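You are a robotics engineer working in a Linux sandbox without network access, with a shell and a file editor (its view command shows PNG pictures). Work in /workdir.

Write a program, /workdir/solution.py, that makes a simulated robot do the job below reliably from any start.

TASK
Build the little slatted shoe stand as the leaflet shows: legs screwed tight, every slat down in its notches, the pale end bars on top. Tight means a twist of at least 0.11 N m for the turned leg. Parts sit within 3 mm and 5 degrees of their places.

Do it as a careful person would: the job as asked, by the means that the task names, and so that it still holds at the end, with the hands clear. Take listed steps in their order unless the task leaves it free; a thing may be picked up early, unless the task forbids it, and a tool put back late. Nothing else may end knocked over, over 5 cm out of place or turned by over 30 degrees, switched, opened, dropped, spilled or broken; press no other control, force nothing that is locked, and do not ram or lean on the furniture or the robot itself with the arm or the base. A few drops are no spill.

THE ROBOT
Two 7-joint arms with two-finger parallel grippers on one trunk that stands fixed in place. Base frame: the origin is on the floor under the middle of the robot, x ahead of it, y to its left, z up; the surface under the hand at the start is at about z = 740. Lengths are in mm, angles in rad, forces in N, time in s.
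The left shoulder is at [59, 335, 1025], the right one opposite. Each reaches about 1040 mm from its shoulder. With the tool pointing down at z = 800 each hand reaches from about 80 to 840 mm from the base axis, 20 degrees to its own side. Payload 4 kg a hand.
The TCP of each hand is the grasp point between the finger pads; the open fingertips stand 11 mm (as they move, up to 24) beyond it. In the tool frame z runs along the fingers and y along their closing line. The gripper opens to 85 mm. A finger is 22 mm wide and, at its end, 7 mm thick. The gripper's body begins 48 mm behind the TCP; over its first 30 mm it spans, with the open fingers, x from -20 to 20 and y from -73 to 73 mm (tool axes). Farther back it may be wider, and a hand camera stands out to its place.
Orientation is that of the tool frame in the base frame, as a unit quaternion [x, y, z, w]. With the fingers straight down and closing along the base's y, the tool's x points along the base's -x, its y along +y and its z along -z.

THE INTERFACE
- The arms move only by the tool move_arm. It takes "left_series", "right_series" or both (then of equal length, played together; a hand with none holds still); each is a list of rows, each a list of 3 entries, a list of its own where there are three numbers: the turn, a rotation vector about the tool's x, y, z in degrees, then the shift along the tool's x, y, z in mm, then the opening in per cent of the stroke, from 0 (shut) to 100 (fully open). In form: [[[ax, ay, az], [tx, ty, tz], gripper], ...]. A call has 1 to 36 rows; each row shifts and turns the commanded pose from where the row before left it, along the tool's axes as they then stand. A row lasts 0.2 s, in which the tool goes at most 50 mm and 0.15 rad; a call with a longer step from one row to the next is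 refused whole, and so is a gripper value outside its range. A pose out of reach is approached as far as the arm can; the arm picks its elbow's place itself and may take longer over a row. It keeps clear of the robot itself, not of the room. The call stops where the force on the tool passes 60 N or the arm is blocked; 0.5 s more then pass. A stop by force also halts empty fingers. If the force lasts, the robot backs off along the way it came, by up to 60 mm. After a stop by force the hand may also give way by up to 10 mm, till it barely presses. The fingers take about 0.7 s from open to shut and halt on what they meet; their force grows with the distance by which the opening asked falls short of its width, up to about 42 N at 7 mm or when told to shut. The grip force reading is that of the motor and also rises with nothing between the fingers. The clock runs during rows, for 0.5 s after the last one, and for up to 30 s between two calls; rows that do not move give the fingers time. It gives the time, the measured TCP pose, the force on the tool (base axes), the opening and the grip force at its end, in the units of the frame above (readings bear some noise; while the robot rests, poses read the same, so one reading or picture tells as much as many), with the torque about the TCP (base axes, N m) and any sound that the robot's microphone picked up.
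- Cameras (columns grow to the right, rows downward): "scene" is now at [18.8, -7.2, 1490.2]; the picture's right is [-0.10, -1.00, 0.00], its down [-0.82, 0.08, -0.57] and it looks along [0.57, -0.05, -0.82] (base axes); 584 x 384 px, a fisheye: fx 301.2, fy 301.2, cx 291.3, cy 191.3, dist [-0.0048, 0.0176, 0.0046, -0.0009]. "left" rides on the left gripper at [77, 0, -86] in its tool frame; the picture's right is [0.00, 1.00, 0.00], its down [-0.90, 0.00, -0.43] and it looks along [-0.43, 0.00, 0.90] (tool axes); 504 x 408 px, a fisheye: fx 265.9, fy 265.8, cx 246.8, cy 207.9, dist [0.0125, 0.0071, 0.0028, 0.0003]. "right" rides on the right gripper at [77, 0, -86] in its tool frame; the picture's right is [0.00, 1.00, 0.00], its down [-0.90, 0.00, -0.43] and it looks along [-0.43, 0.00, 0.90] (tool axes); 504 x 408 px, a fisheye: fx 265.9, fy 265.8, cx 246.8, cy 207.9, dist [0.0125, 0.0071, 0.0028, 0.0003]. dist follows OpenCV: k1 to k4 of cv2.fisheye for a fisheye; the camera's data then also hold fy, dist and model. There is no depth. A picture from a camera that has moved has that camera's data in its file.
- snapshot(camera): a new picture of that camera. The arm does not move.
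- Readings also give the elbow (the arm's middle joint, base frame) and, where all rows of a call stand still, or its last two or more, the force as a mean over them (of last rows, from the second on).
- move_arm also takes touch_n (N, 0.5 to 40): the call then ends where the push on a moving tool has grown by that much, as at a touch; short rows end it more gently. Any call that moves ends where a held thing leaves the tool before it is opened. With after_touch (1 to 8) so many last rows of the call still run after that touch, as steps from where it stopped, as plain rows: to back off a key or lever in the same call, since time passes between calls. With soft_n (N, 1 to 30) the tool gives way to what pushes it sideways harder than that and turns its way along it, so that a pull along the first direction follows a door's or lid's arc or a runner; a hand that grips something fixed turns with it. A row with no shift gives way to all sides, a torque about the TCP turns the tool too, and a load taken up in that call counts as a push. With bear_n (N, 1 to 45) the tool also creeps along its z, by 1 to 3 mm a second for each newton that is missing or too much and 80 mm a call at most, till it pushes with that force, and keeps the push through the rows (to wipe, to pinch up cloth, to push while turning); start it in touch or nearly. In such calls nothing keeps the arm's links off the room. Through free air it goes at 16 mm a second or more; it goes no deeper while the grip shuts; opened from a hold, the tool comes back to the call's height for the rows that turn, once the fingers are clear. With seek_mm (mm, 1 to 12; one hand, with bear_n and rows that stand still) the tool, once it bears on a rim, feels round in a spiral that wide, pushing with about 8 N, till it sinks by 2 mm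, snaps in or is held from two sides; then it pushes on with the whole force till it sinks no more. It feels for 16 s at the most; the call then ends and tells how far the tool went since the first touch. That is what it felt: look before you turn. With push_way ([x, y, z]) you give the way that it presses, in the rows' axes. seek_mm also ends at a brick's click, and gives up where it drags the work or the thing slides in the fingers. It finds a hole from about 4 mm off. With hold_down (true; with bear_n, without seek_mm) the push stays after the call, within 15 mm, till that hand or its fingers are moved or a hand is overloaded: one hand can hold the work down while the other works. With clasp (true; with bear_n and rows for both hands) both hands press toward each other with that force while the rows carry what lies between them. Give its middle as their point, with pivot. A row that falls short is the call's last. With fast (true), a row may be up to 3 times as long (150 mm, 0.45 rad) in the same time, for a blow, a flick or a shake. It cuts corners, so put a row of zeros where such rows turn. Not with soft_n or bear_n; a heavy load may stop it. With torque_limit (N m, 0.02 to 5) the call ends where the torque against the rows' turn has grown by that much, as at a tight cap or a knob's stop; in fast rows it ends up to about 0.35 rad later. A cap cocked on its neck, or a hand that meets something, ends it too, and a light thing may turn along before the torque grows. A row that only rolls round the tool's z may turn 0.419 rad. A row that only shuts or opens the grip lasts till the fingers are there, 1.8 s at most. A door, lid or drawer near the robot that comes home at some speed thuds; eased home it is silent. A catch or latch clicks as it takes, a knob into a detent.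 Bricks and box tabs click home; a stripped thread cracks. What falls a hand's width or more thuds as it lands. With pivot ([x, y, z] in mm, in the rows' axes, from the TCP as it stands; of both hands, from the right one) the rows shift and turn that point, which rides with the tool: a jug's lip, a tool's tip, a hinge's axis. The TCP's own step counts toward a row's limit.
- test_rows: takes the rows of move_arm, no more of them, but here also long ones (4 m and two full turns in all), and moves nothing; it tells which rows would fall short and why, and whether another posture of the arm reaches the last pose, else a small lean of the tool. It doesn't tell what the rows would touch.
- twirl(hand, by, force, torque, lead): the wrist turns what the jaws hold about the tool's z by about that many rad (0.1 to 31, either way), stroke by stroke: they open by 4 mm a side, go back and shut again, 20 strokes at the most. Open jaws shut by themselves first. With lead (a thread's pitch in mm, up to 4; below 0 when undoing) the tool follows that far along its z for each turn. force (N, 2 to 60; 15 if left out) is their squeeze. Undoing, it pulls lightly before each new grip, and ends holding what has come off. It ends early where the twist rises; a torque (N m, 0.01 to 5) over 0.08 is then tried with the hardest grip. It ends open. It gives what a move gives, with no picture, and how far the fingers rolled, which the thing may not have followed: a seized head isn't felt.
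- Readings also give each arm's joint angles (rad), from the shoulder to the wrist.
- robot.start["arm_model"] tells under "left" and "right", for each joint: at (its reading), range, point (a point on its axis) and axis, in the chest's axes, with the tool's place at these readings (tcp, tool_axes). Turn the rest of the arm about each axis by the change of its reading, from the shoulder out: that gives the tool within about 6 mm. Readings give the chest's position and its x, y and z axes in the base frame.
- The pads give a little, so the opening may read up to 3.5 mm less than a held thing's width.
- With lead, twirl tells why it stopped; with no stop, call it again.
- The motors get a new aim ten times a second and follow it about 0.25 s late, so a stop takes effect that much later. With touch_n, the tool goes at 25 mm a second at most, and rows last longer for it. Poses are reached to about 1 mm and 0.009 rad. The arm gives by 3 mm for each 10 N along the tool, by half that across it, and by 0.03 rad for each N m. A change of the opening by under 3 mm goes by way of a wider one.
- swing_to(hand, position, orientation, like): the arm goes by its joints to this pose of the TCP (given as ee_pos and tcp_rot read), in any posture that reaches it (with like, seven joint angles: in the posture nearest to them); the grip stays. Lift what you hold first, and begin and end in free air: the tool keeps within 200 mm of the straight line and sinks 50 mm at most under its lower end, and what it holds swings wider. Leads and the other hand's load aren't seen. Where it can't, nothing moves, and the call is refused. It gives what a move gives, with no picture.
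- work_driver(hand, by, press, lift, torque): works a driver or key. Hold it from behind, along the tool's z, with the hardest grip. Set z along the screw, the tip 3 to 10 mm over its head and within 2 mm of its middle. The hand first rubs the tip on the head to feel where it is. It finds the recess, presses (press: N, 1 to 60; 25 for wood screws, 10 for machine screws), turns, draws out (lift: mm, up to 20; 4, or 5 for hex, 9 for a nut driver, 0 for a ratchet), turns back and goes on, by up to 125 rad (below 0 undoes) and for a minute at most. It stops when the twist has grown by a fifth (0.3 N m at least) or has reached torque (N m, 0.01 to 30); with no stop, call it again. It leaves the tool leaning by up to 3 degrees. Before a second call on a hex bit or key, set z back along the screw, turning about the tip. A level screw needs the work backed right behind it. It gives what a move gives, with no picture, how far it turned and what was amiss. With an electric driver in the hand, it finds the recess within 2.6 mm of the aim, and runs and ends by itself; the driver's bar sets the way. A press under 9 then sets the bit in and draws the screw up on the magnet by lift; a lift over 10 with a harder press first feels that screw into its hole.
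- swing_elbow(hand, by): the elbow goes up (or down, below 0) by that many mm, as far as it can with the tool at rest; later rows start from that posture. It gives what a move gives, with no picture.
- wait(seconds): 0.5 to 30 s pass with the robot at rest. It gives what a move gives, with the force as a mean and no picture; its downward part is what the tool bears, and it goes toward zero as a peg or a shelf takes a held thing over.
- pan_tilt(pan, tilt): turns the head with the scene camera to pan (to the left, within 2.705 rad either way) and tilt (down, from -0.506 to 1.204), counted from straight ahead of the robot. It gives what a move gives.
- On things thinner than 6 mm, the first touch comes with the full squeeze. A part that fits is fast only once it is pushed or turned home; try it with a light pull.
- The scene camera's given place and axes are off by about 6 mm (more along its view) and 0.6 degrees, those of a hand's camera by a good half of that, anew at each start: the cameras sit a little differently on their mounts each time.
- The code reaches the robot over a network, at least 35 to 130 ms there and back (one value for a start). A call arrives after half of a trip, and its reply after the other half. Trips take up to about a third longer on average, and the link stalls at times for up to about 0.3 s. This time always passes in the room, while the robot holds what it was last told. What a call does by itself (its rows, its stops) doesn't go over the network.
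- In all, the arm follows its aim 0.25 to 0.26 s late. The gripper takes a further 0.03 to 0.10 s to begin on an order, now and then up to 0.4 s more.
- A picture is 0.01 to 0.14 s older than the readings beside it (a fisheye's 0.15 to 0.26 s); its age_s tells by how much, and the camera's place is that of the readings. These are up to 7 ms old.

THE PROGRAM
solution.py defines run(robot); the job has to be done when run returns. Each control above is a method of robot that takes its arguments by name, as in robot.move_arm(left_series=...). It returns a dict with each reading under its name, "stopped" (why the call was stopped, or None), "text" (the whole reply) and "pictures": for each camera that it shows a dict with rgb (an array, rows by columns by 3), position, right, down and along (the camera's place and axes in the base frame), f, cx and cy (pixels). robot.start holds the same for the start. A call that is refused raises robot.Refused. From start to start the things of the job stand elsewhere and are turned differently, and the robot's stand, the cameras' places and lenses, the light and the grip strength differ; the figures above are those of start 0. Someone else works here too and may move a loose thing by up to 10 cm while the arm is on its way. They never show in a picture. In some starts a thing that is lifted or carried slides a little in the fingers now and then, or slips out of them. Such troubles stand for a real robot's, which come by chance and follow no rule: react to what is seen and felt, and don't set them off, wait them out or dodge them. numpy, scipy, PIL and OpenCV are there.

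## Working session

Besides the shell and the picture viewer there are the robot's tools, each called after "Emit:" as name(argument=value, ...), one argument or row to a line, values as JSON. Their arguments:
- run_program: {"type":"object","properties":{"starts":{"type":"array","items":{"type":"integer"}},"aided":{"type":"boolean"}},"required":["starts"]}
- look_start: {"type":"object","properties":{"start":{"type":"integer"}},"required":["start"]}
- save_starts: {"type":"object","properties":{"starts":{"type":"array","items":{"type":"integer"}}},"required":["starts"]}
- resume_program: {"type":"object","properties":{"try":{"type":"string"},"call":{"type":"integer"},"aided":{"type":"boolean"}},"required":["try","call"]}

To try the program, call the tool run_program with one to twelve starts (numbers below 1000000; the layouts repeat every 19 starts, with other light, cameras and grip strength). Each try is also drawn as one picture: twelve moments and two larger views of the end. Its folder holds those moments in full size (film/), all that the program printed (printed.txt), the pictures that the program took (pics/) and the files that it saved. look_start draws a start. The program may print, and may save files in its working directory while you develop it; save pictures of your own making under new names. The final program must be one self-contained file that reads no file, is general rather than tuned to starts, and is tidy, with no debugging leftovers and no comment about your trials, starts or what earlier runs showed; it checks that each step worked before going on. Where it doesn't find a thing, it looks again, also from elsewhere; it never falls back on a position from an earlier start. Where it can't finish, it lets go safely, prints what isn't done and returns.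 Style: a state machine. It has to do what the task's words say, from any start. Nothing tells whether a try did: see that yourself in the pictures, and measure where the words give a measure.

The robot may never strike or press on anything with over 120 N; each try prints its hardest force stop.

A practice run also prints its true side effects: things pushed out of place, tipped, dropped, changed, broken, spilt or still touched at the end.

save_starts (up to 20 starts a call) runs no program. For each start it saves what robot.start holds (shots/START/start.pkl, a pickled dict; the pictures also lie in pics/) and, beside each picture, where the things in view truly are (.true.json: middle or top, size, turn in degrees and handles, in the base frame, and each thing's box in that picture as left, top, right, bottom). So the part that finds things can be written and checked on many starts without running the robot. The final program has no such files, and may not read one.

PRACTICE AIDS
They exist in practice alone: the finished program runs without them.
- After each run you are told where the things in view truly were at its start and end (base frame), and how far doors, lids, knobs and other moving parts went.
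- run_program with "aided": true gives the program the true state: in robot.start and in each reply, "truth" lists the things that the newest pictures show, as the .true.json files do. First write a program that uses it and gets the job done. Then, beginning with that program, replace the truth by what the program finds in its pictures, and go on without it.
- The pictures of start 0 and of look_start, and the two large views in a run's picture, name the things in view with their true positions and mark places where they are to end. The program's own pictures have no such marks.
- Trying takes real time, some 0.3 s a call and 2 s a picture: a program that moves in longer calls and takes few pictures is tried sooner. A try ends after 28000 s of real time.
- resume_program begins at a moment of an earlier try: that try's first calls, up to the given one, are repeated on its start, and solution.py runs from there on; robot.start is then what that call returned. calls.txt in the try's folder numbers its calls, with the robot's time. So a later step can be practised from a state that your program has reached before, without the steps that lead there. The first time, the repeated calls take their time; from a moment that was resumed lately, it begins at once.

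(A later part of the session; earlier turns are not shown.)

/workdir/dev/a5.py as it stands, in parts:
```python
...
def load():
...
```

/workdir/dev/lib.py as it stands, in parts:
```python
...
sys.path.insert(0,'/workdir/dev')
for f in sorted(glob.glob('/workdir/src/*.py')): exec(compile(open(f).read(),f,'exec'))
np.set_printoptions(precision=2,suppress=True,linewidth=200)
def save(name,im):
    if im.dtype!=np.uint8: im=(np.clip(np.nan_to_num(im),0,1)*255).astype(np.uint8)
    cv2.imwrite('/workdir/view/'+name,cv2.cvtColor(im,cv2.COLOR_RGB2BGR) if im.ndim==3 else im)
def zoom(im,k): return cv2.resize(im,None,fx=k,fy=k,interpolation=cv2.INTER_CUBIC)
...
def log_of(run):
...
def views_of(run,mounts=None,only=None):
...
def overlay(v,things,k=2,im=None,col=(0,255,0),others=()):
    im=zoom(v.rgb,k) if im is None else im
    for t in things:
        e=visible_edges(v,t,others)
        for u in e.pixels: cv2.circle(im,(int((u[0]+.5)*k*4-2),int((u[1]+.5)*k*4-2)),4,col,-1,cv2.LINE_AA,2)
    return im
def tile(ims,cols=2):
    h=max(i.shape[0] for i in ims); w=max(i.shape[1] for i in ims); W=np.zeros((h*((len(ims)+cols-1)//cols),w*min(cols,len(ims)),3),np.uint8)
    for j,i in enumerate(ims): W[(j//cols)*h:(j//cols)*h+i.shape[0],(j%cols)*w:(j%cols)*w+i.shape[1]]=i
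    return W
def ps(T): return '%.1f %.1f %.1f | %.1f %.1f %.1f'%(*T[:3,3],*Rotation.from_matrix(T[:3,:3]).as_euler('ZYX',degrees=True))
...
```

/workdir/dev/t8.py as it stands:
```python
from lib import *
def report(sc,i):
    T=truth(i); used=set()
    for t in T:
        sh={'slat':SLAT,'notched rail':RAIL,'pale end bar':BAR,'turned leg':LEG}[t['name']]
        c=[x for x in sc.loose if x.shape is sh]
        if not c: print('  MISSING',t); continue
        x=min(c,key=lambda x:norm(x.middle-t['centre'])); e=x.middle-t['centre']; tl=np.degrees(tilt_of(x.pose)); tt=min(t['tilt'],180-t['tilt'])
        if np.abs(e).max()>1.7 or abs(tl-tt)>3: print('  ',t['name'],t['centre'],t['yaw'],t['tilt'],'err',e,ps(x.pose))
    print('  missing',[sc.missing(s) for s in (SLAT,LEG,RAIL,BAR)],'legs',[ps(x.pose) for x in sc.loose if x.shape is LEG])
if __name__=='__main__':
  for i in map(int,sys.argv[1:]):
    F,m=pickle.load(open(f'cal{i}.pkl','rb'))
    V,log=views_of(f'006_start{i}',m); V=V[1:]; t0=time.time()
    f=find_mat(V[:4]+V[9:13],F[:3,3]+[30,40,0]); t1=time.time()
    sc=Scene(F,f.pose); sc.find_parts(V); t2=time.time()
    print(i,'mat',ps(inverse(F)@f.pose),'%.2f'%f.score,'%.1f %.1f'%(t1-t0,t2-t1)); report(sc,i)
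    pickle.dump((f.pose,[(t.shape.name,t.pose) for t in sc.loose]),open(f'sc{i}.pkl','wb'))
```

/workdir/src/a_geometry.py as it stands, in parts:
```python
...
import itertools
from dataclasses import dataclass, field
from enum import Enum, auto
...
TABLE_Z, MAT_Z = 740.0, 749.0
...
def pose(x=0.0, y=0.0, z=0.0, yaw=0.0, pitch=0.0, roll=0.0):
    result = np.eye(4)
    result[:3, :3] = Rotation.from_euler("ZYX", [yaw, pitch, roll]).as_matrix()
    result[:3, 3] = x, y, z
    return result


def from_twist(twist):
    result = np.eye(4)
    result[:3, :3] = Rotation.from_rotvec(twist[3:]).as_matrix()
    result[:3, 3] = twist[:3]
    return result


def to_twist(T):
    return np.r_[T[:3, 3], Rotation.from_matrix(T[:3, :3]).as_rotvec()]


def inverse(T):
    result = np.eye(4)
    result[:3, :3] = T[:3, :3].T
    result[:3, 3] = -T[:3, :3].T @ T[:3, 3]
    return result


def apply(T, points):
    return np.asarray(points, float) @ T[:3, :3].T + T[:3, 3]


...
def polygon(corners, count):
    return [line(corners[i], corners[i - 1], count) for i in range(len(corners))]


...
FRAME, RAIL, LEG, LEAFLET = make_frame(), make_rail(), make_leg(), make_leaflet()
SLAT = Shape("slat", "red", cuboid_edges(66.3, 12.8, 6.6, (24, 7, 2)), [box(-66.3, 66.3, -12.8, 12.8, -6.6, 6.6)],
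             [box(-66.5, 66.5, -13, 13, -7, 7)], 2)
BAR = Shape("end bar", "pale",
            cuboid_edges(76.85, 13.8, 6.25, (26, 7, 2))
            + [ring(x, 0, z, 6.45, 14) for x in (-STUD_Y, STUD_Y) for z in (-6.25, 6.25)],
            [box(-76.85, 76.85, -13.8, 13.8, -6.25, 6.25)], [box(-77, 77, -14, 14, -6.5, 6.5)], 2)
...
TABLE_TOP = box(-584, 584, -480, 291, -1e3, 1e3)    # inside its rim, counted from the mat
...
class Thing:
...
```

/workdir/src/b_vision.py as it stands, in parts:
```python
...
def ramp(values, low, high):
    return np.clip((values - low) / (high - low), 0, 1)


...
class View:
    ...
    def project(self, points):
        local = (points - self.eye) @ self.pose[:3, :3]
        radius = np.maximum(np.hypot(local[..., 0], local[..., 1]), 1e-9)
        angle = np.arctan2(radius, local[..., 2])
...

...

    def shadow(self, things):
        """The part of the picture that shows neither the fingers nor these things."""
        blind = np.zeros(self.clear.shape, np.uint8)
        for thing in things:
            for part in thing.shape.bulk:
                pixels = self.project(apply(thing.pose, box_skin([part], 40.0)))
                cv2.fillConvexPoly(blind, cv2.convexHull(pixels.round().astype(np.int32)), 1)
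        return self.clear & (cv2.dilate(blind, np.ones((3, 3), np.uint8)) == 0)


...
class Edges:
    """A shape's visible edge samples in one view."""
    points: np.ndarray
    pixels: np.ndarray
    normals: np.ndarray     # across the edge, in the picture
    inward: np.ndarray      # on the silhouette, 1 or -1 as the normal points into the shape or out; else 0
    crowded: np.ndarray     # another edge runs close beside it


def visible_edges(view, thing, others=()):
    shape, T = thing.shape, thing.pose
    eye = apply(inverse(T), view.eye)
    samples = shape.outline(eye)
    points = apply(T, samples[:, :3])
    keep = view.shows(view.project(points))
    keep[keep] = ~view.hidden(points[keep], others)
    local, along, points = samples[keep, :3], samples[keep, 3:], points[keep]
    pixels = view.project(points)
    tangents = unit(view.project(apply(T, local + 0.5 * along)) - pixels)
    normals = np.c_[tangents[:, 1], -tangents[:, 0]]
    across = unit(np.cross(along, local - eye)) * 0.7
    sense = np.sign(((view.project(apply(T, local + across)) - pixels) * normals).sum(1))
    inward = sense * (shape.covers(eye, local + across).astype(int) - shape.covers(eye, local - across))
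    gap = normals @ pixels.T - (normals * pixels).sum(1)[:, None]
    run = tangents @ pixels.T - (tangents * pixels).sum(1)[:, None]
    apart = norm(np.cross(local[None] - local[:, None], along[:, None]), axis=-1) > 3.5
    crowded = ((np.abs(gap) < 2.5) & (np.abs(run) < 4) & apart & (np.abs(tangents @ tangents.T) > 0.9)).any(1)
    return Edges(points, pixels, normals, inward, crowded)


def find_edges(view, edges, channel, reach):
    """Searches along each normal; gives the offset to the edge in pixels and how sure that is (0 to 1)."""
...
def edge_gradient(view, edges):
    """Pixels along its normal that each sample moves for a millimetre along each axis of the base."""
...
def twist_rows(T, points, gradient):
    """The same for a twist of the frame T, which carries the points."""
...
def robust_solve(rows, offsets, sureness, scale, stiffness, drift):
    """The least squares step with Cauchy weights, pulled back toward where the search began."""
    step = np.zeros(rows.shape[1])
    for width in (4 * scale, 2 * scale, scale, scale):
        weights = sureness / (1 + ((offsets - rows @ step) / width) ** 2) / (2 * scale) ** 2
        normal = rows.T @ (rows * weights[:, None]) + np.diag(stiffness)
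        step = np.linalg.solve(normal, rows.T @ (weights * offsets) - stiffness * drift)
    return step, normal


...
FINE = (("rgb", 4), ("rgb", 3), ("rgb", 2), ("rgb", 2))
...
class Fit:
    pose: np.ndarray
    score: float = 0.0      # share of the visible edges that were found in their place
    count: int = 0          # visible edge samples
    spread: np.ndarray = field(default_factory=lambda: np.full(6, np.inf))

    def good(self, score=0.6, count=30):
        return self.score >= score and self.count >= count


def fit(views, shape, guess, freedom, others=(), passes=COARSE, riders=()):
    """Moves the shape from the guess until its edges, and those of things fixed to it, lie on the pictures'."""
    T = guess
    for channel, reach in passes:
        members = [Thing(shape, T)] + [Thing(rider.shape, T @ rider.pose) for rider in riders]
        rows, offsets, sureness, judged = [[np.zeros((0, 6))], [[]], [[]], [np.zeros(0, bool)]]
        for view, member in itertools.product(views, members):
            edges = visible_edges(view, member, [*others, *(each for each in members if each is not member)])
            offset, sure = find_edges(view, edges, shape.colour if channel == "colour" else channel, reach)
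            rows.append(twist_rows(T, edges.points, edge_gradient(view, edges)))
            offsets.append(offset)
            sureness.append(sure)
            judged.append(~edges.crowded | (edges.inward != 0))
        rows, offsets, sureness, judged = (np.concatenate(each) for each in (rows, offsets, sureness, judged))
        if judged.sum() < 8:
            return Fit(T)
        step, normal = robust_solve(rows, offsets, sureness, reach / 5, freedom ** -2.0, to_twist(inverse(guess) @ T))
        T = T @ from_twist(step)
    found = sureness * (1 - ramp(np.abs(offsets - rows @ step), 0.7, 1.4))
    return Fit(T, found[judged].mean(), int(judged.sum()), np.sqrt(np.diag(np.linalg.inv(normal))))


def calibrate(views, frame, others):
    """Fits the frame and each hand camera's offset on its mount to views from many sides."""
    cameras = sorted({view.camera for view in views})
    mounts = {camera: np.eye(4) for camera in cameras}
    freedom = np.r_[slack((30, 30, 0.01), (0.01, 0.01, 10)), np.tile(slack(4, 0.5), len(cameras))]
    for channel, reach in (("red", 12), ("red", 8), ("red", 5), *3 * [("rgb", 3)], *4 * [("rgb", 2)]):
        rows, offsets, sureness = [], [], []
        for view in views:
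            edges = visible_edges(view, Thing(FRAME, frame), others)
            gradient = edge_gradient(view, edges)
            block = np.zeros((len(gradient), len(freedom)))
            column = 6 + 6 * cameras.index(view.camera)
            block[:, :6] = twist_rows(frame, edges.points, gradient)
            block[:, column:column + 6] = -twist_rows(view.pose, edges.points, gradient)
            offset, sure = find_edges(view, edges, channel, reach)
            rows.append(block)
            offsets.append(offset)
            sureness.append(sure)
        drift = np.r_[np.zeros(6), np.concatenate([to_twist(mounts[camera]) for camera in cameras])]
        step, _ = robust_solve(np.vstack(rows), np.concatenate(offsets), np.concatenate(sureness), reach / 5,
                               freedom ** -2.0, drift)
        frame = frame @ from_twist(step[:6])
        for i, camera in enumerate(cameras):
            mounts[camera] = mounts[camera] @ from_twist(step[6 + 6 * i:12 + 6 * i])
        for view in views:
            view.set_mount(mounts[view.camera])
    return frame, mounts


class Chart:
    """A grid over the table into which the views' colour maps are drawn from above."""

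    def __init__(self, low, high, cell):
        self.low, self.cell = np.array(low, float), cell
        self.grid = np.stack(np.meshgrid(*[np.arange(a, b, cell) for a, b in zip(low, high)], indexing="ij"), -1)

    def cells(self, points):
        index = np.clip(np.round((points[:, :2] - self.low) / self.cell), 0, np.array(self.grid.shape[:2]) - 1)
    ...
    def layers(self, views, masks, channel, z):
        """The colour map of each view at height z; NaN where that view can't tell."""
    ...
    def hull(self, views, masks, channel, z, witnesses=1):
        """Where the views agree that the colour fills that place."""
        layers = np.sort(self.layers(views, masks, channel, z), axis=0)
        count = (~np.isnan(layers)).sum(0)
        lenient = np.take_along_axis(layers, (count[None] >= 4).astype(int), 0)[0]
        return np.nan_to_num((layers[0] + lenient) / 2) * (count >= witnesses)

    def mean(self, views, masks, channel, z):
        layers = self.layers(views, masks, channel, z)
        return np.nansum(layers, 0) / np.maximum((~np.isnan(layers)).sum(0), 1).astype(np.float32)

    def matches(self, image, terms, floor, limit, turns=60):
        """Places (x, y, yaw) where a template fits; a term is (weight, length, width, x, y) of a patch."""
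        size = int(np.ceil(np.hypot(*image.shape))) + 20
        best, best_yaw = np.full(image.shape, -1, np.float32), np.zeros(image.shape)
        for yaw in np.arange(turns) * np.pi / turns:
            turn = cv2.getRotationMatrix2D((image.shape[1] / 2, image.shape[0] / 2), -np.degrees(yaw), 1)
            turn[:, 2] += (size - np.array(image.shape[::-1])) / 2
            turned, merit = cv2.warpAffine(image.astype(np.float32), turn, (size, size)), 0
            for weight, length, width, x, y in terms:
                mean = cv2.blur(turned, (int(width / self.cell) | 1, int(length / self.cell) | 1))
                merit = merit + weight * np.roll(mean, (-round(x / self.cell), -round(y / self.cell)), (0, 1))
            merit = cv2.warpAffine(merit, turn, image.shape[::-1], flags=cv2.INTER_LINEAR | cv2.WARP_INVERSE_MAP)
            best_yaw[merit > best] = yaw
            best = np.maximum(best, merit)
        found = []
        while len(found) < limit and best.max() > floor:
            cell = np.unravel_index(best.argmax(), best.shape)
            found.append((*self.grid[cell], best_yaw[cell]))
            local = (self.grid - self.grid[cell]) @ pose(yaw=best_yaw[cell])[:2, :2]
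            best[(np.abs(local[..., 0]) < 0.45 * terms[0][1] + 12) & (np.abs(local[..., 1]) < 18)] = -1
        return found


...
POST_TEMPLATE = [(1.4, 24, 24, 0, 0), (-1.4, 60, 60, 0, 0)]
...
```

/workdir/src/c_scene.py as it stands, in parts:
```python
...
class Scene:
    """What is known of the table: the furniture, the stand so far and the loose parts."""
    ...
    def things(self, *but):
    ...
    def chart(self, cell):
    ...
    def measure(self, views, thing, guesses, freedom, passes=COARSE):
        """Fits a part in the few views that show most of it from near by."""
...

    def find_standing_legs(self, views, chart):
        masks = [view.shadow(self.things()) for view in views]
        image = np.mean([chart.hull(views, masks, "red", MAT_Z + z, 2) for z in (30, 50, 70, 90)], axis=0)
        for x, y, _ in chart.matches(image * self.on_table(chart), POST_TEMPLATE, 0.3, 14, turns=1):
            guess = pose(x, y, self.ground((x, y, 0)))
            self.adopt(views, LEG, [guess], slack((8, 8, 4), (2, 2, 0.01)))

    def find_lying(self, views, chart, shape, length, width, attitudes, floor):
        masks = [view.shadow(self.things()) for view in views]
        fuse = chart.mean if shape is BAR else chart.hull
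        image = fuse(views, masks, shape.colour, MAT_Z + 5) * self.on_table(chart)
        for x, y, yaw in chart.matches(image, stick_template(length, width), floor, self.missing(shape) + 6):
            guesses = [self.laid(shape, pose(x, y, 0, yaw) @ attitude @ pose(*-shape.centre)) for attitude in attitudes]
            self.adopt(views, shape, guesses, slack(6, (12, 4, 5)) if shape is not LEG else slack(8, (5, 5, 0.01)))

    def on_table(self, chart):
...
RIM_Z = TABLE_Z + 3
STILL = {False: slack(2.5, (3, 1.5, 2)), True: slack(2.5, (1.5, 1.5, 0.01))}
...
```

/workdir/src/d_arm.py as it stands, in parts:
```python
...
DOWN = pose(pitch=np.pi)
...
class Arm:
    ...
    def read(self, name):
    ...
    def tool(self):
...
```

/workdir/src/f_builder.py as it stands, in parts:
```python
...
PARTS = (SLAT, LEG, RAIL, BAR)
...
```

```bash
cd /workdir/dev; cat > a7.py <<'EOF'
from lib import *
F,m=pickle.load(open('cal007.pkl','rb'))
V7,log7=views_of('007',m,[57,59,64])
log=log_of('008'); print([(k,l[0],l[2].get('left_ee_pos')) for k,l in enumerate(log[:10])])
V8,_=views_of('008',m,[8,10,14,16,23])
def crop(v,things,c,k=8,r=(42,14)):
    u=v.project(np.array(c,float)); x0,y0=int(u[0])-r[0],int(u[1])-r[1]
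    im=overlay(v,things,k)
    return im[y0*k:(y0+2*r[1])*k,x0*k:(x0+2*r[0])*k]
ims=[]
for v,dx,dz in [(V7[57],-0.4,-20.3),(V7[59],-0.4,-20.3),(V8[8],-2.45,-20.9),(V8[10],-2.45,-20.9),(V8[16],-2.45,-20.9)]:
    T=v.tool@DOWN@pose(dx,0,dz)
    for e in (-66,66): ims.append(crop(v,[Thing(SLAT,T)],apply(T,(e,0,3))))
save('m.png',tile(ims,2))
EOF
python a7.py
```

```text
[(0, 'start', [534.8, 19.9, 943.8]), (1, 'move_arm', [389.4, 37.6, 846.5]), (2, 'snapshot', None), (3, 'move_arm', [389.9, 38.8, 820.8]), (4, 'move_arm', [390.5, 37.9, 802.7]), (5, 'move_arm', [390.1, 38.6, 776.9]), (6, 'move_arm', [390.2, 38.2, 777.2]), (7, 'move_arm', [389.7, 38.3, 807.0]), (8, 'snapshot', None), (9, 'move_arm', [567.6, 32.2, 823.9])]
```

View /workdir/view/m.png

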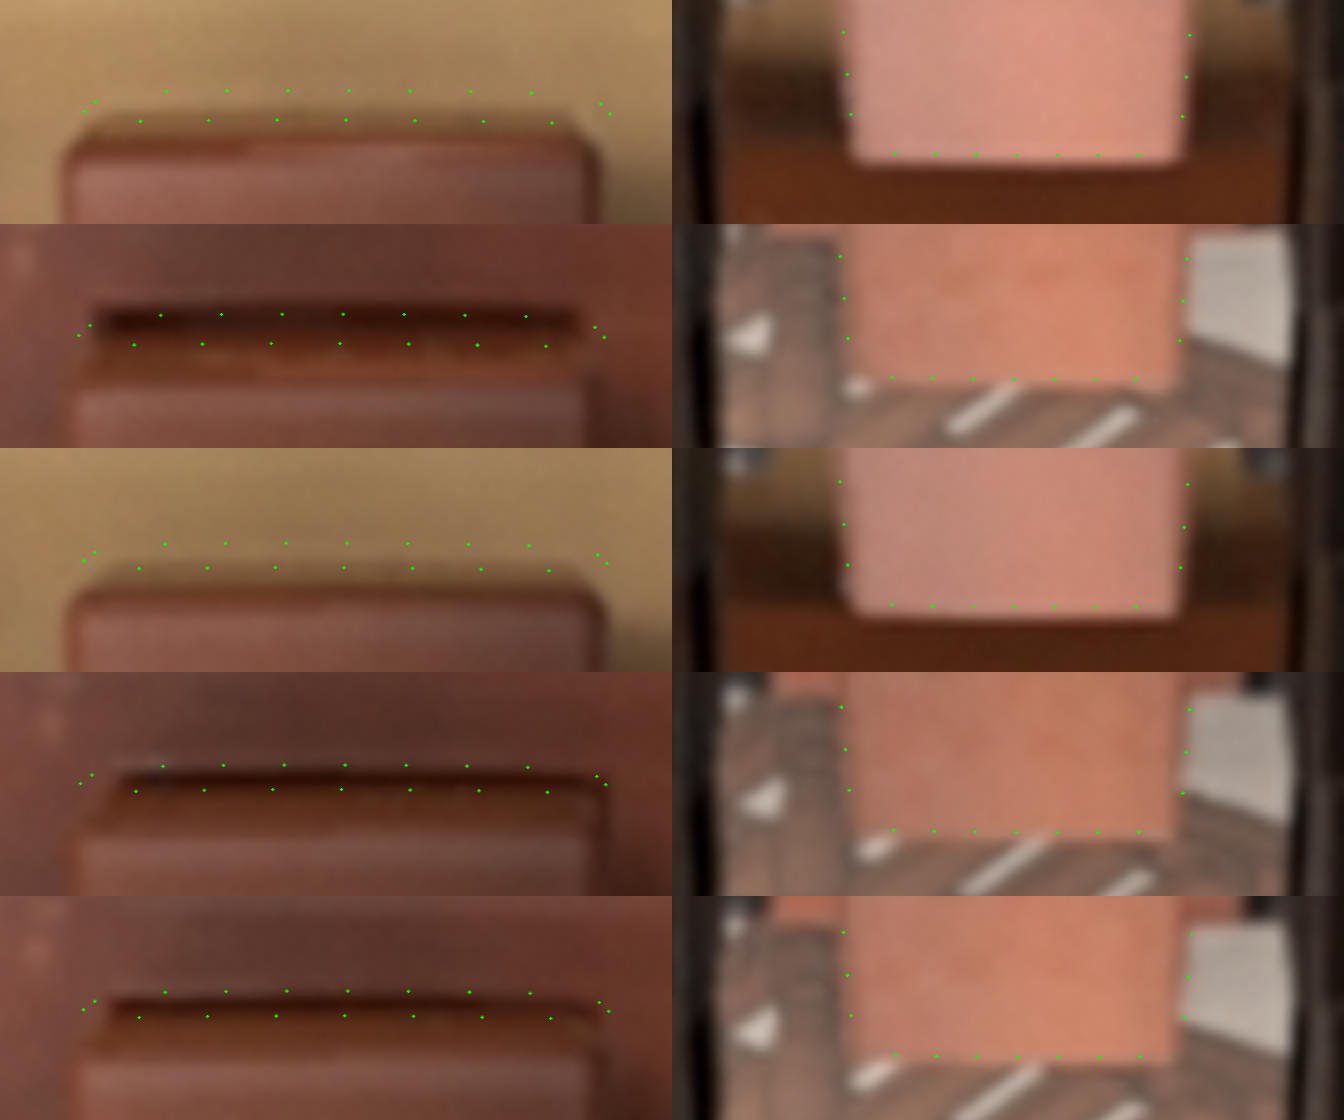

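```bash
cd /workdir; python - <<'EOF'
import re
def sub(path,old,new,n=1):
    s=open(path).read(); assert s.count(old)>=1,(path,old); open(path,'w').write(s.replace(old,new) if n==0 else s.replace(old,new,n))
B='src/b_vision.py'
sub(B,'''    crowded: np.ndarray     # another edge runs close beside it
''','''    crowded: np.ndarray     # another edge runs close beside it
    lengthwise: np.ndarray  # the edge runs along the shape's longest side
''')
sub(B,'''    return Edges(points, pixels, normals, inward, crowded)''','''    return Edges(points, pixels, normals, inward, crowded, np.abs(along[:, shape.half.argmax()]) > 0.7)''')
sub(B,'''    score: float = 0.0      # share of the visible edges that were found in their place''','''    score: float = 0.0      # share of the visible edges found in their place; ends weigh as much as sides''')
sub(B,'''    spread: np.ndarray = field(default_factory=lambda: np.full(6, np.inf))
''','')
s=open(B).read()
a=s.index('    T = guess\n    for channel, reach in passes:'); b=s.index('def calibrate(')
s=s[:a]+'''    T = guess
    for channel, reach in passes:
        members = [Thing(shape, T)] + [Thing(rider.shape, T @ rider.pose) for rider in riders]
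        findings = []
        for view, member in itertools.product(views, members):
            edges = visible_edges(view, member, [*others, *(each for each in members if each is not member)])
            findings.append((twist_rows(T, edges.points, edge_gradient(view, edges)),
                             *find_edges(view, edges, shape.colour if channel == "colour" else channel, reach),
                             ~edges.crowded | (edges.inward != 0), edges.lengthwise))
        rows, offsets, sureness, judged, lengthwise = (np.concatenate(each) for each in zip(*findings))
        if judged.sum() < 8:
            return Fit(T)
        step = robust_solve(rows, offsets, sureness, reach / 5, freedom ** -2.0, to_twist(inverse(guess) @ T))
        T = T @ from_twist(step)
    found = sureness * (1 - ramp(np.abs(offsets - rows @ step), 0.7, 1.4))
    shares = [found[group].mean() for group in (judged & lengthwise, judged & ~lengthwise) if group.sum() >= 4]
    return Fit(T, np.mean(shares), int(judged.sum()))


'''+s[b:]
s=s.replace("    return step, normal\n","    return step\n").replace("step, _ = robust_solve(np.vstack(rows), np.concatenate(offsets), np.concatenate(sureness), reach / 5,\n                               freedom","step = robust_solve(np.vstack(rows), np.concatenate(offsets), np.concatenate(sureness), reach / 5,\n                            freedom")
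open(B,'w').write(s)
sub('src/a_geometry.py','from dataclasses import dataclass, field','from dataclasses import dataclass')
EOF
cd dev; sed -i 's/V=V\[1:\]; t0/V=list(V.values())[1:]; t0/' t8.py; cat >> wrap.py <<'EOF'
EOF
(OMP_NUM_THREADS=1 timeout 280 python t8.py 0 5 8 > o1.txt 2>&1 & OMP_NUM_THREADS=1 timeout 280 python t8.py 11 14 15 > o2.txt 2>&1; wait); cat o1.txt o2.txt
```

```text
0 mat -0.1 -10.0 -38.0 | 0.0 -0.0 0.0 0.57 0.3 26.0
  missing [0, 1, 0, 0] legs ['549.8 272.8 749.0 | -0.0 -0.0 -0.0', '693.9 297.4 749.0 | 0.0 -0.0 -0.0', '567.6 388.1 749.0 | -0.0 0.0 -0.0']
5 mat -0.6 -10.0 -38.0 | 0.1 -0.0 0.0 0.59 0.3 22.3
  missing [0, 0, 0, 0] legs ['661.9 411.9 749.0 | 0.0 -0.0 -0.0', '510.9 269.2 749.0 | -0.0 -0.0 -0.0', '549.3 370.9 749.0 | 0.0 0.0 -0.0', '686.4 350.8 749.0 | 0.0 -0.0 -0.0']
8 mat 0.1 -9.6 -38.0 | -0.0 -0.0 0.0 0.49 0.3 21.7
   slat [692.0, 388.0, 756.0] -152.0 0 err [ 0.05  0.35 -1.75] 692.0 388.3 754.3 | 117.7 0.8 -2.4
   slat [597.0, 334.0, 756.0] 175.0 0 err [-0.4   0.89 -3.33] 596.6 334.9 752.7 | 85.1 0.2 2.2
  missing [0, 0, 0, 0] legs ['513.3 315.6 749.0 | -0.0 0.0 -0.0', '635.5 147.2 749.0 | -0.0 0.0 -0.0', '431.1 326.4 749.0 | 0.0 0.0 -0.0', '539.9 392.4 748.4 | -0.0 0.3 -0.4']
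11 mat -1.4 -9.7 -38.0 | -0.2 0.0 0.0 0.50 0.3 23.2
  missing [0, 0, 0, 0] legs ['425.3 380.6 750.0 | 0.0 -0.2 0.0', '521.9 381.4 750.4 | -0.0 0.0 -0.2', '628.9 341.8 749.0 | -0.0 0.0 -0.0', '624.2 286.8 749.0 | 0.0 -0.0 -0.0']
14 mat 0.7 -9.9 -38.0 | -0.0 -0.0 0.0 0.50 0.3 22.9
   slat [389.0, 76.0, 756.0] -86.0 0 err [-1.9  -0.08  0.01] 387.1 75.9 756.0 | 4.1 0.0 0.0
   slat [388.0, -78.0, 756.0] -90.0 0 err [-1.76 -0.45 -0.  ] 386.2 -78.4 756.0 | 0.2 0.0 0.0
   turned leg [442.0, 387.0, 828.0] -91.0 0 err [-1.67  0.02  1.85] 440.3 386.9 750.3 | -0.0 0.0 -0.1
  missing [0, 0, 0, 0] legs ['440.3 386.9 750.3 | -0.0 0.0 -0.1', '688.0 335.3 749.0 | 0.0 0.0 -0.0', '581.8 165.8 749.0 | -0.0 0.0 -0.0', '440.2 479.7 740.0 | 0.0 -0.0 -0.0']
15 mat -0.4 -10.0 -38.0 | 0.0 0.0 -0.0 0.47 0.3 22.1
   slat [237.0, 62.0, 752.0] 180.0 31 err [-1.15  0.7  -0.32] 235.9 62.7 751.7 | 89.9 0.1 -26.1
   slat [338.0, -44.0, 756.0] -90.0 0 err [-1.73  0.36  0.  ] 336.3 -43.6 756.0 | 0.1 -0.0 0.0
   slat [338.0, -110.0, 756.0] -90.0 0 err [-2.18  0.55  0.02] 335.8 -109.5 756.0 | -0.1 -0.0 0.0
  missing [0, 0, 0, 0] legs ['578.8 443.0 749.0 | 0.0 0.0 -0.0', '625.7 346.3 749.0 | 0.0 0.0 -0.0', '335.0 430.2 749.0 | -0.0 0.0 -0.0', '445.7 236.9 749.0 | 0.0 0.0 -0.0']
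```

```bash
cd /workdir/dev; cat > a8.py <<'EOF'
from lib import *
import lib
for i in (0,14,11):
    F,m=pickle.load(open(f'cal{i}.pkl','rb'))
    V,log=views_of(f'006_start{i}',m); V=list(V.values())[1:]
    M,L=pickle.load(open(f'sc{i}.pkl','rb')); s=Scene(F,M); sh={x.name:x for x in PARTS}; s.loose=[Thing(sh[n],p) for n,p in L]
    for t in s.loose:
        f=s.measure(V,t,[t.pose],STILL[t.shape is LEG],FINE); print(i,t.shape.name,ps(f.pose),'%.2f'%f.score,f.count)
    if i==0:
        old=lib.Scene.measure
        def meas(self,*a,**k):
            f=old(self,*a,**k); print('    try',ps(f.pose),'%.2f'%f.score,f.count); return f
        lib.Scene.measure=meas; s.find_standing_legs(V,s.chart(2.0)); lib.Scene.measure=old
EOF
OMP_NUM_THREADS=1 timeout 280 python a8.py
```

```text
0 leg 549.8 272.8 749.0 | 0.0 -0.0 -0.0 0.90 355
0 leg 693.9 297.4 749.0 | 0.0 -0.0 -0.0 0.92 365
0 leg 567.6 388.1 749.0 | 0.0 0.0 -0.0 0.95 331
0 rail 542.4 -369.2 760.0 | -0.0 -0.0 -0.0 0.90 795
0 rail 547.5 -517.3 757.4 | 30.9 -2.1 2.3 0.90 658
0 slat 446.7 291.6 756.0 | 178.4 -0.0 -0.0 0.84 309
0 slat 439.5 -292.3 756.0 | 0.2 -0.0 -0.0 0.97 296
0 slat 438.9 -159.8 756.0 | 0.0 -0.0 0.0 0.92 311
0 slat 438.7 37.9 756.0 | -0.0 -0.0 -0.0 0.97 391
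0 slat 455.7 185.0 756.0 | 17.3 -0.0 -0.0 0.91 295
0 slat 438.6 104.0 756.0 | 0.2 -0.0 0.0 0.93 329
0 slat 438.6 -27.9 756.0 | 0.0 -0.0 0.0 0.95 324
0 slat 438.7 367.0 756.0 | -0.3 0.0 -0.0 0.85 269
0 slat 438.9 -226.3 756.0 | -0.0 -0.0 0.0 0.96 240
0 slat 438.6 -93.8 756.0 | 0.2 -0.0 0.0 0.94 322
0 slat 478.7 465.4 753.0 | 1.1 -0.0 -90.0 0.89 332
0 end bar 622.3 -242.2 755.5 | -0.0 -0.0 -0.0 0.93 516
0 end bar 704.3 -310.4 755.5 | 176.3 0.0 0.0 0.94 507
    try 475.7 -593.6 738.6 | -0.0 -1.2 1.1 0.11 241
    try 535.3 -593.6 736.1 | -0.0 3.2 -0.6 0.18 296
    try 712.0 -593.4 751.6 | -0.0 0.0 -0.7 0.18 261
    try 498.6 -593.6 738.1 | -0.0 1.8 -0.5 0.13 287
    try 550.7 -590.2 743.3 | 0.0 0.3 0.7 0.18 298
    try 334.0 -11.1 742.8 | 0.0 5.1 0.5 0.20 297
    try 334.4 -456.9 748.9 | 0.0 1.5 1.5 0.33 180
    try 700.8 -595.0 741.9 | 0.0 -0.6 0.6 0.16 280
    try 335.4 -356.1 746.3 | -0.0 4.0 -1.1 0.31 181
    try 335.7 -228.5 752.0 | -0.0 4.2 -1.0 0.23 195
    try 334.3 -26.3 745.7 | 0.0 4.5 1.4 0.12 292
    try 335.1 -209.8 749.7 | -0.0 4.6 -0.3 0.31 193
    try 334.8 -401.4 750.4 | 0.0 5.2 0.7 0.49 183
    try 334.6 -250.8 750.7 | 0.1 6.0 1.5 0.28 188
14 leg 440.3 386.9 750.4 | -0.0 0.0 -0.1 0.90 343
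14 leg 687.2 335.5 749.0 | 0.0 0.0 -0.0 0.87 385
14 leg 581.8 165.8 749.0 | 0.0 0.0 -0.0 0.88 396
14 leg 440.2 479.7 740.0 | 0.0 -0.0 -0.0 0.93 268
14 rail 490.8 -484.3 760.0 | -0.0 -0.0 -0.0 0.85 755
14 rail 566.3 -407.5 760.0 | 1.6 -0.0 -0.0 0.84 886
14 slat 386.3 -211.5 756.0 | 0.4 -0.0 0.0 0.82 312
14 slat 387.1 120.2 756.0 | -0.1 -0.0 0.0 0.87 278
14 slat 387.5 -276.5 756.0 | -0.3 -0.0 0.0 0.90 241
14 slat 502.8 242.4 756.0 | 99.6 0.0 0.0 0.93 337
14 slat 387.1 75.9 756.0 | 4.1 0.0 0.0 0.92 328
14 slat 386.2 -78.5 756.0 | 0.2 0.0 -0.0 0.91 301
14 slat 386.4 -144.8 756.0 | 0.1 0.0 0.0 0.87 322
14 slat 386.6 318.6 756.0 | 0.1 0.0 0.0 0.94 340
14 slat 345.3 -20.2 756.2 | 170.9 -0.1 0.2 0.88 338
14 slat 573.8 379.8 756.7 | 156.1 -0.3 -0.0 0.96 316
14 slat 486.8 -526.4 755.0 | 0.6 -0.0 -2.3 0.92 315
14 end bar 570.3 -354.6 755.5 | 0.0 0.0 -0.0 0.92 508
14 end bar 570.4 -292.7 755.5 | 0.1 -0.0 -0.0 0.89 516
11 leg 425.3 380.6 750.0 | -0.0 -0.2 0.0 0.90 374
11 leg 521.9 381.4 750.5 | 0.0 0.0 -0.2 0.93 343
11 leg 629.1 341.6 749.0 | 0.0 -0.0 -0.0 0.85 341
11 leg 624.2 286.8 749.0 | 0.0 -0.0 -0.0 0.88 363
11 rail 442.4 -419.6 760.0 | 0.1 0.0 -0.0 0.83 797
11 rail 496.4 -565.4 756.4 | -163.6 1.8 -4.6 0.84 826
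11 slat 339.2 -276.7 756.0 | 0.1 -0.0 0.0 0.94 240
11 slat 338.7 -211.3 756.0 | 0.3 -0.0 0.0 0.87 314
11 slat 346.3 -352.9 756.0 | 166.9 0.0 0.0 0.89 314
11 slat 338.0 -78.9 756.0 | 0.4 -0.0 -0.0 0.95 324
11 slat 337.9 -13.1 756.0 | 0.2 0.0 0.0 0.96 385
11 slat 537.3 207.9 756.0 | 84.0 0.0 -0.0 0.91 338
11 slat 338.2 185.0 756.0 | 0.2 0.0 0.0 0.96 272
11 slat 363.0 87.0 756.0 | 85.3 0.0 -0.0 0.95 332
11 slat 338.2 -145.1 756.0 | 0.2 -0.0 -0.0 0.90 325
11 slat 338.0 317.1 756.0 | -0.0 -0.0 0.0 0.90 267
11 slat 303.7 406.6 753.6 | 21.1 5.0 -10.7 0.90 275
11 end bar 522.2 -354.8 755.5 | 0.1 -0.0 -0.0 0.88 508
11 end bar 522.2 -292.5 755.5 | 0.1 -0.0 -0.0 0.90 516
```

```bash
cd /workdir/dev; cat > a9.py <<'EOF'
from lib import *
i=0
F,m=pickle.load(open(f'cal{i}.pkl','rb'))
V,log=views_of(f'006_start{i}',m); V=list(V.values())[1:]
M,L=pickle.load(open(f'sc{i}.pkl','rb')); s=Scene(F,M); chart=s.chart(2.0)
masks = [view.shadow(s.things()) for view in V]
image = np.mean([chart.hull(V, masks, "red", MAT_Z + z, 2) for z in (30, 50, 70, 90)], axis=0)
print(chart.matches(image * s.on_table(chart), POST_TEMPLATE, 0.3, 14, turns=1))
save('m.png',zoom((image*s.on_table(chart))[::-1,::-1],2))
old=Scene.measure
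def meas(self,*a,**k):
    f=old(self,*a,**k); print('    try',ps(f.pose),'%.2f'%f.score,f.count); return f
Scene.measure=meas; s.find_standing_legs(V,chart)
EOF
OMP_NUM_THREADS=1 timeout 280 python a9.py
```

```text
[(np.float64(549.1050974158309), np.float64(272.40930854601845), np.float64(0.0)), (np.float64(695.1050974158309), np.float64(298.40930854601845), np.float64(0.0)), (np.float64(567.1050974158309), np.float64(388.40930854601845), np.float64(0.0)), (np.float64(471.10509741583087), np.float64(-587.5906914539815), np.float64(0.0)), (np.float64(533.1050974158309), np.float64(-587.5906914539815), np.float64(0.0)), (np.float64(711.1050974158309), np.float64(-587.5906914539815), np.float64(0.0)), (np.float64(509.10509741583087), np.float64(-587.5906914539815), np.float64(0.0)), (np.float64(343.10509741583087), np.float64(-11.590691453981549), np.float64(0.0)), (np.float64(557.1050974158309), np.float64(-587.5906914539815), np.float64(0.0)), (np.float64(345.10509741583087), np.float64(-453.59069145398155), np.float64(0.0)), (np.float64(687.1050974158309), np.float64(-581.5906914539815), np.float64(0.0)), (np.float64(345.10509741583087), np.float64(-353.59069145398155), np.float64(0.0)), (np.float64(343.10509741583087), np.float64(-29.59069145398155), np.float64(0.0)), (np.float64(343.10509741583087), np.float64(-227.59069145398155), np.float64(0.0))]
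    try 549.8 272.8 749.0 | 0.0 -0.0 -0.0 0.90 355
    try 693.9 297.4 749.0 | 0.0 -0.0 -0.0 0.92 365
    try 567.6 388.1 749.0 | 0.0 0.0 -0.0 0.95 331
    try 465.2 -578.4 733.7 | 0.0 0.2 2.2 0.23 289
    try 536.3 -591.2 742.4 | 0.0 2.9 1.6 0.16 329
    try 712.0 -593.4 751.6 | -0.0 0.0 -0.7 0.18 261
    try 507.1 -590.7 739.1 | -0.0 -0.7 0.5 0.18 334
    try 333.9 -11.2 742.6 | 0.0 5.1 0.4 0.20 298
    try 554.4 -591.8 742.8 | -0.0 -0.2 0.8 0.17 305
    try 334.4 -456.9 748.9 | 0.0 1.5 1.5 0.33 180
    try 700.8 -595.0 741.9 | 0.0 -0.6 0.6 0.16 280
    try 335.5 -356.1 746.6 | -0.0 3.9 -1.2 0.32 181
    try 334.1 -29.1 743.8 | 0.0 4.7 1.1 0.13 294
    try 334.1 -224.7 746.0 | 0.0 4.4 1.0 0.23 202
```

View /workdir/view/m.png

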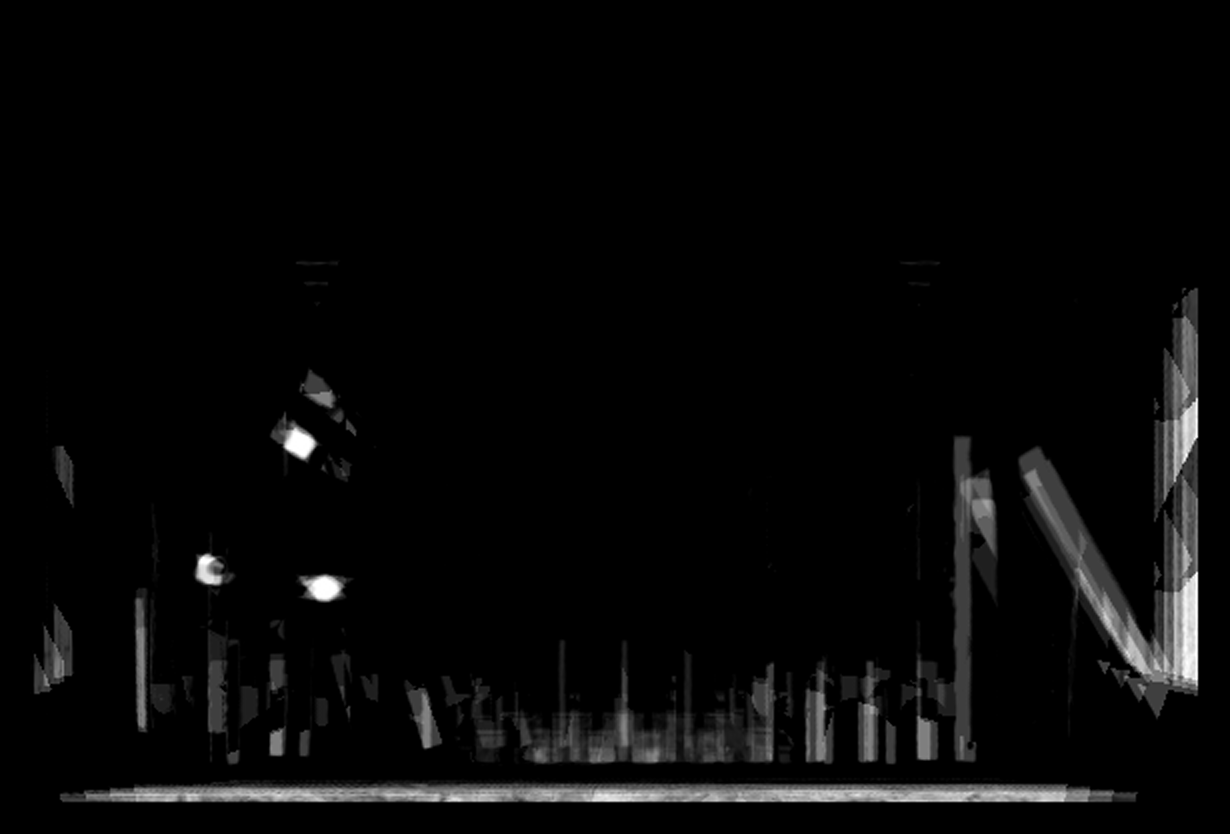

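```bash
cd /workdir; cat > dev/ed.py <<'EOF'
def sub(path,old,new,n=1):
    path='/workdir/src/'+{'a':'a_geometry','b':'b_vision','c':'c_scene','d':'d_arm','e':'e_planner','f':'f_builder'}.get(path,path)+'.py'
    s=open(path).read(); assert s.count(old)>=1,(path,old); assert n==0 or s.count(old)==n,(path,old,s.count(old)); open(path,'w').write(s.replace(old,new))
def between(path,start,end,new):
    path='/workdir/src/'+{'a':'a_geometry','b':'b_vision','c':'c_scene','d':'d_arm','e':'e_planner','f':'f_builder'}.get(path,path)+'.py'
    s=open(path).read(); a=s.index(start); b=s.index(end,a+1) if end else len(s); open(path,'w').write(s[:a]+new+s[b:])
EOF
cd dev; python - <<'EOF'
from ed import *
sub('b','''        return np.nan_to_num((layers[0] + lenient) / 2) * (count >= witnesses)''','''        return np.where(count >= witnesses, (layers[0] + lenient) / 2, np.nan)''')
sub('b','''        """Where the views agree that the colour fills that place."""''','''        """Where the views agree that the colour fills that place; NaN where too few can tell."""''')
sub('b','''        layers = self.layers(views, masks, channel, z)
        return np.nansum(layers, 0) / np.maximum((~np.isnan(layers)).sum(0), 1).astype(np.float32)
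''','''        return known_mean(self.layers(views, masks, channel, z))
''')
sub('b','''class Chart:''','''def known_mean(layers, least=1):
    return np.nansum(layers, 0) / np.maximum((~np.isnan(layers)).sum(0), least).astype(np.float32)


class Chart:''')
sub('b','''        size = int(np.ceil(np.hypot(*image.shape))) + 20
''','''        image, size = np.nan_to_num(image).astype(np.float32), int(np.ceil(np.hypot(*image.shape))) + 20
''')
sub('b','cv2.warpAffine(image.astype(np.float32), turn','cv2.warpAffine(image, turn')
sub('c','''    def find_standing_legs(self, views, chart):
        masks = [view.shadow(self.things()) for view in views]
        image = np.mean([chart.hull(views, masks, "red", MAT_Z + z, 2) for z in (30, 50, 70, 90)], axis=0)
''','''    def masks(self, views):
        """For each view, the part of it that shows the table inside its rim and nothing known so far."""
        (x0, y0, _), (x1, y1, _) = TABLE_TOP
        rim = np.vstack(polygon([(x, y, RIM_Z - MAT_Z) for x, y in ((x0, y0), (x1, y0), (x1, y1), (x0, y1))][::-1], 40))
        rim = apply(self.mat.pose, rim[:, :3])
        rim = rim[np.argsort(np.arctan2(*(rim - self.mat.middle)[:, 1::-1].T))]
        return [view.shadow(self.things()) & view.region(rim) for view in views]

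    def find_standing_legs(self, views, chart):
        masks = self.masks(views)
        image = known_mean([chart.hull(views, masks, "red", MAT_Z + z, 2) for z in (20, 40, 60, 80)], 2)
''')
sub('c','''        masks = [view.shadow(self.things()) for view in views]
        fuse = chart.mean if shape is BAR else chart.hull
        image = fuse(views, masks, shape.colour, MAT_Z + 5) * self.on_table(chart)
''','''        fuse = chart.mean if shape is BAR else chart.hull
        image = fuse(views, self.masks(views), shape.colour, MAT_Z + 5)
''')
sub('b','''    def shadow(self, things):''','''    def region(self, outline):
        """The part of the picture inside a closed line of points."""
        blank = np.zeros(self.clear.shape, np.uint8)
        return cv2.fillPoly(blank, [self.project(outline).round().astype(np.int32)], 1) > 0

    def shadow(self, things):''')
EOF
(OMP_NUM_THREADS=1 timeout 280 python t8.py 0 5 8 > o1.txt 2>&1 & OMP_NUM_THREADS=1 timeout 280 python t8.py 11 14 15 > o2.txt 2>&1; wait); cat o1.txt o2.txt
```

```text
0 mat -0.1 -10.0 -38.0 | 0.0 -0.0 0.0 0.57 0.3 21.6
  missing [0, 0, 0, 0] legs ['549.8 272.8 749.0 | -0.0 -0.0 -0.0', '693.9 297.4 749.0 | 0.0 -0.0 -0.0', '751.8 283.1 749.0 | 0.0 -0.0 -0.0', '567.6 388.1 749.0 | -0.0 0.0 -0.0']
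5 mat -0.6 -10.0 -38.0 | 0.1 -0.0 0.0 0.59 0.3 22.0
  missing [0, 0, 0, 0] legs ['661.9 411.9 749.0 | 0.0 -0.0 -0.0', '510.9 269.2 749.0 | -0.0 -0.0 -0.0', '549.3 370.9 749.0 | 0.0 0.0 -0.0', '686.4 350.8 749.0 | 0.0 -0.0 -0.0']
8 mat 0.1 -9.6 -38.0 | -0.0 -0.0 0.0 0.49 0.3 21.0
   slat [692.0, 388.0, 756.0] -152.0 0 err [ 0.05  0.35 -1.75] 692.0 388.3 754.3 | 117.7 0.8 -2.4
   slat [597.0, 334.0, 756.0] 175.0 0 err [-0.4   0.89 -3.33] 596.6 334.9 752.7 | 85.1 0.2 2.2
  missing [0, 0, 0, 0] legs ['513.3 315.6 749.0 | -0.0 0.0 -0.0', '635.5 147.2 749.0 | -0.0 0.0 -0.0', '539.9 392.4 748.4 | -0.0 0.3 -0.4', '431.1 326.3 749.0 | 0.0 0.0 -0.0']
11 mat -1.4 -9.7 -38.0 | -0.2 0.0 0.0 0.50 0.3 21.8
  missing [0, 0, 0, 0] legs ['425.3 380.6 750.0 | 0.0 -0.2 0.0', '624.2 286.8 749.0 | 0.0 -0.0 -0.0', '629.2 341.6 749.0 | 0.0 0.0 -0.0', '521.9 381.4 750.4 | -0.0 0.0 -0.2']
14 mat 0.7 -9.9 -38.0 | -0.0 -0.0 0.0 0.50 0.3 22.2
   slat [389.0, 76.0, 756.0] -86.0 0 err [-1.9  -0.08  0.01] 387.1 75.9 756.0 | 4.1 0.0 0.0
   slat [388.0, -78.0, 756.0] -90.0 0 err [-1.76 -0.45 -0.  ] 386.2 -78.4 756.0 | 0.2 0.0 0.0
   turned leg [442.0, 387.0, 828.0] -91.0 0 err [-1.67  0.02  1.85] 440.3 386.9 750.3 | -0.0 0.0 -0.1
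  missing [0, 0, 0, 0] legs ['440.3 386.9 750.3 | -0.0 0.0 -0.1', '440.2 479.7 740.0 | 0.0 -0.0 -0.0', '581.8 165.8 749.0 | -0.0 0.0 -0.0', '687.2 335.5 749.0 | 0.0 0.0 -0.0']
15 mat -0.4 -10.0 -38.0 | 0.0 0.0 -0.0 0.47 0.3 21.1
   slat [237.0, 62.0, 752.0] 180.0 31 err [-1.14  0.7  -0.3 ] 235.9 62.7 751.7 | 89.9 0.1 -26.1
   slat [338.0, -44.0, 756.0] -90.0 0 err [-1.73  0.36  0.  ] 336.3 -43.6 756.0 | 0.1 -0.0 0.0
   slat [338.0, -110.0, 756.0] -90.0 0 err [-2.18  0.55  0.02] 335.8 -109.5 756.0 | -0.1 -0.0 0.0
  missing [0, 0, 0, 0] legs ['578.8 443.0 749.0 | 0.0 0.0 -0.0', '625.7 346.3 749.0 | 0.0 0.0 -0.0', '335.0 430.2 749.0 | -0.0 0.0 -0.0', '445.7 236.9 749.0 | 0.0 0.0 -0.0']
```

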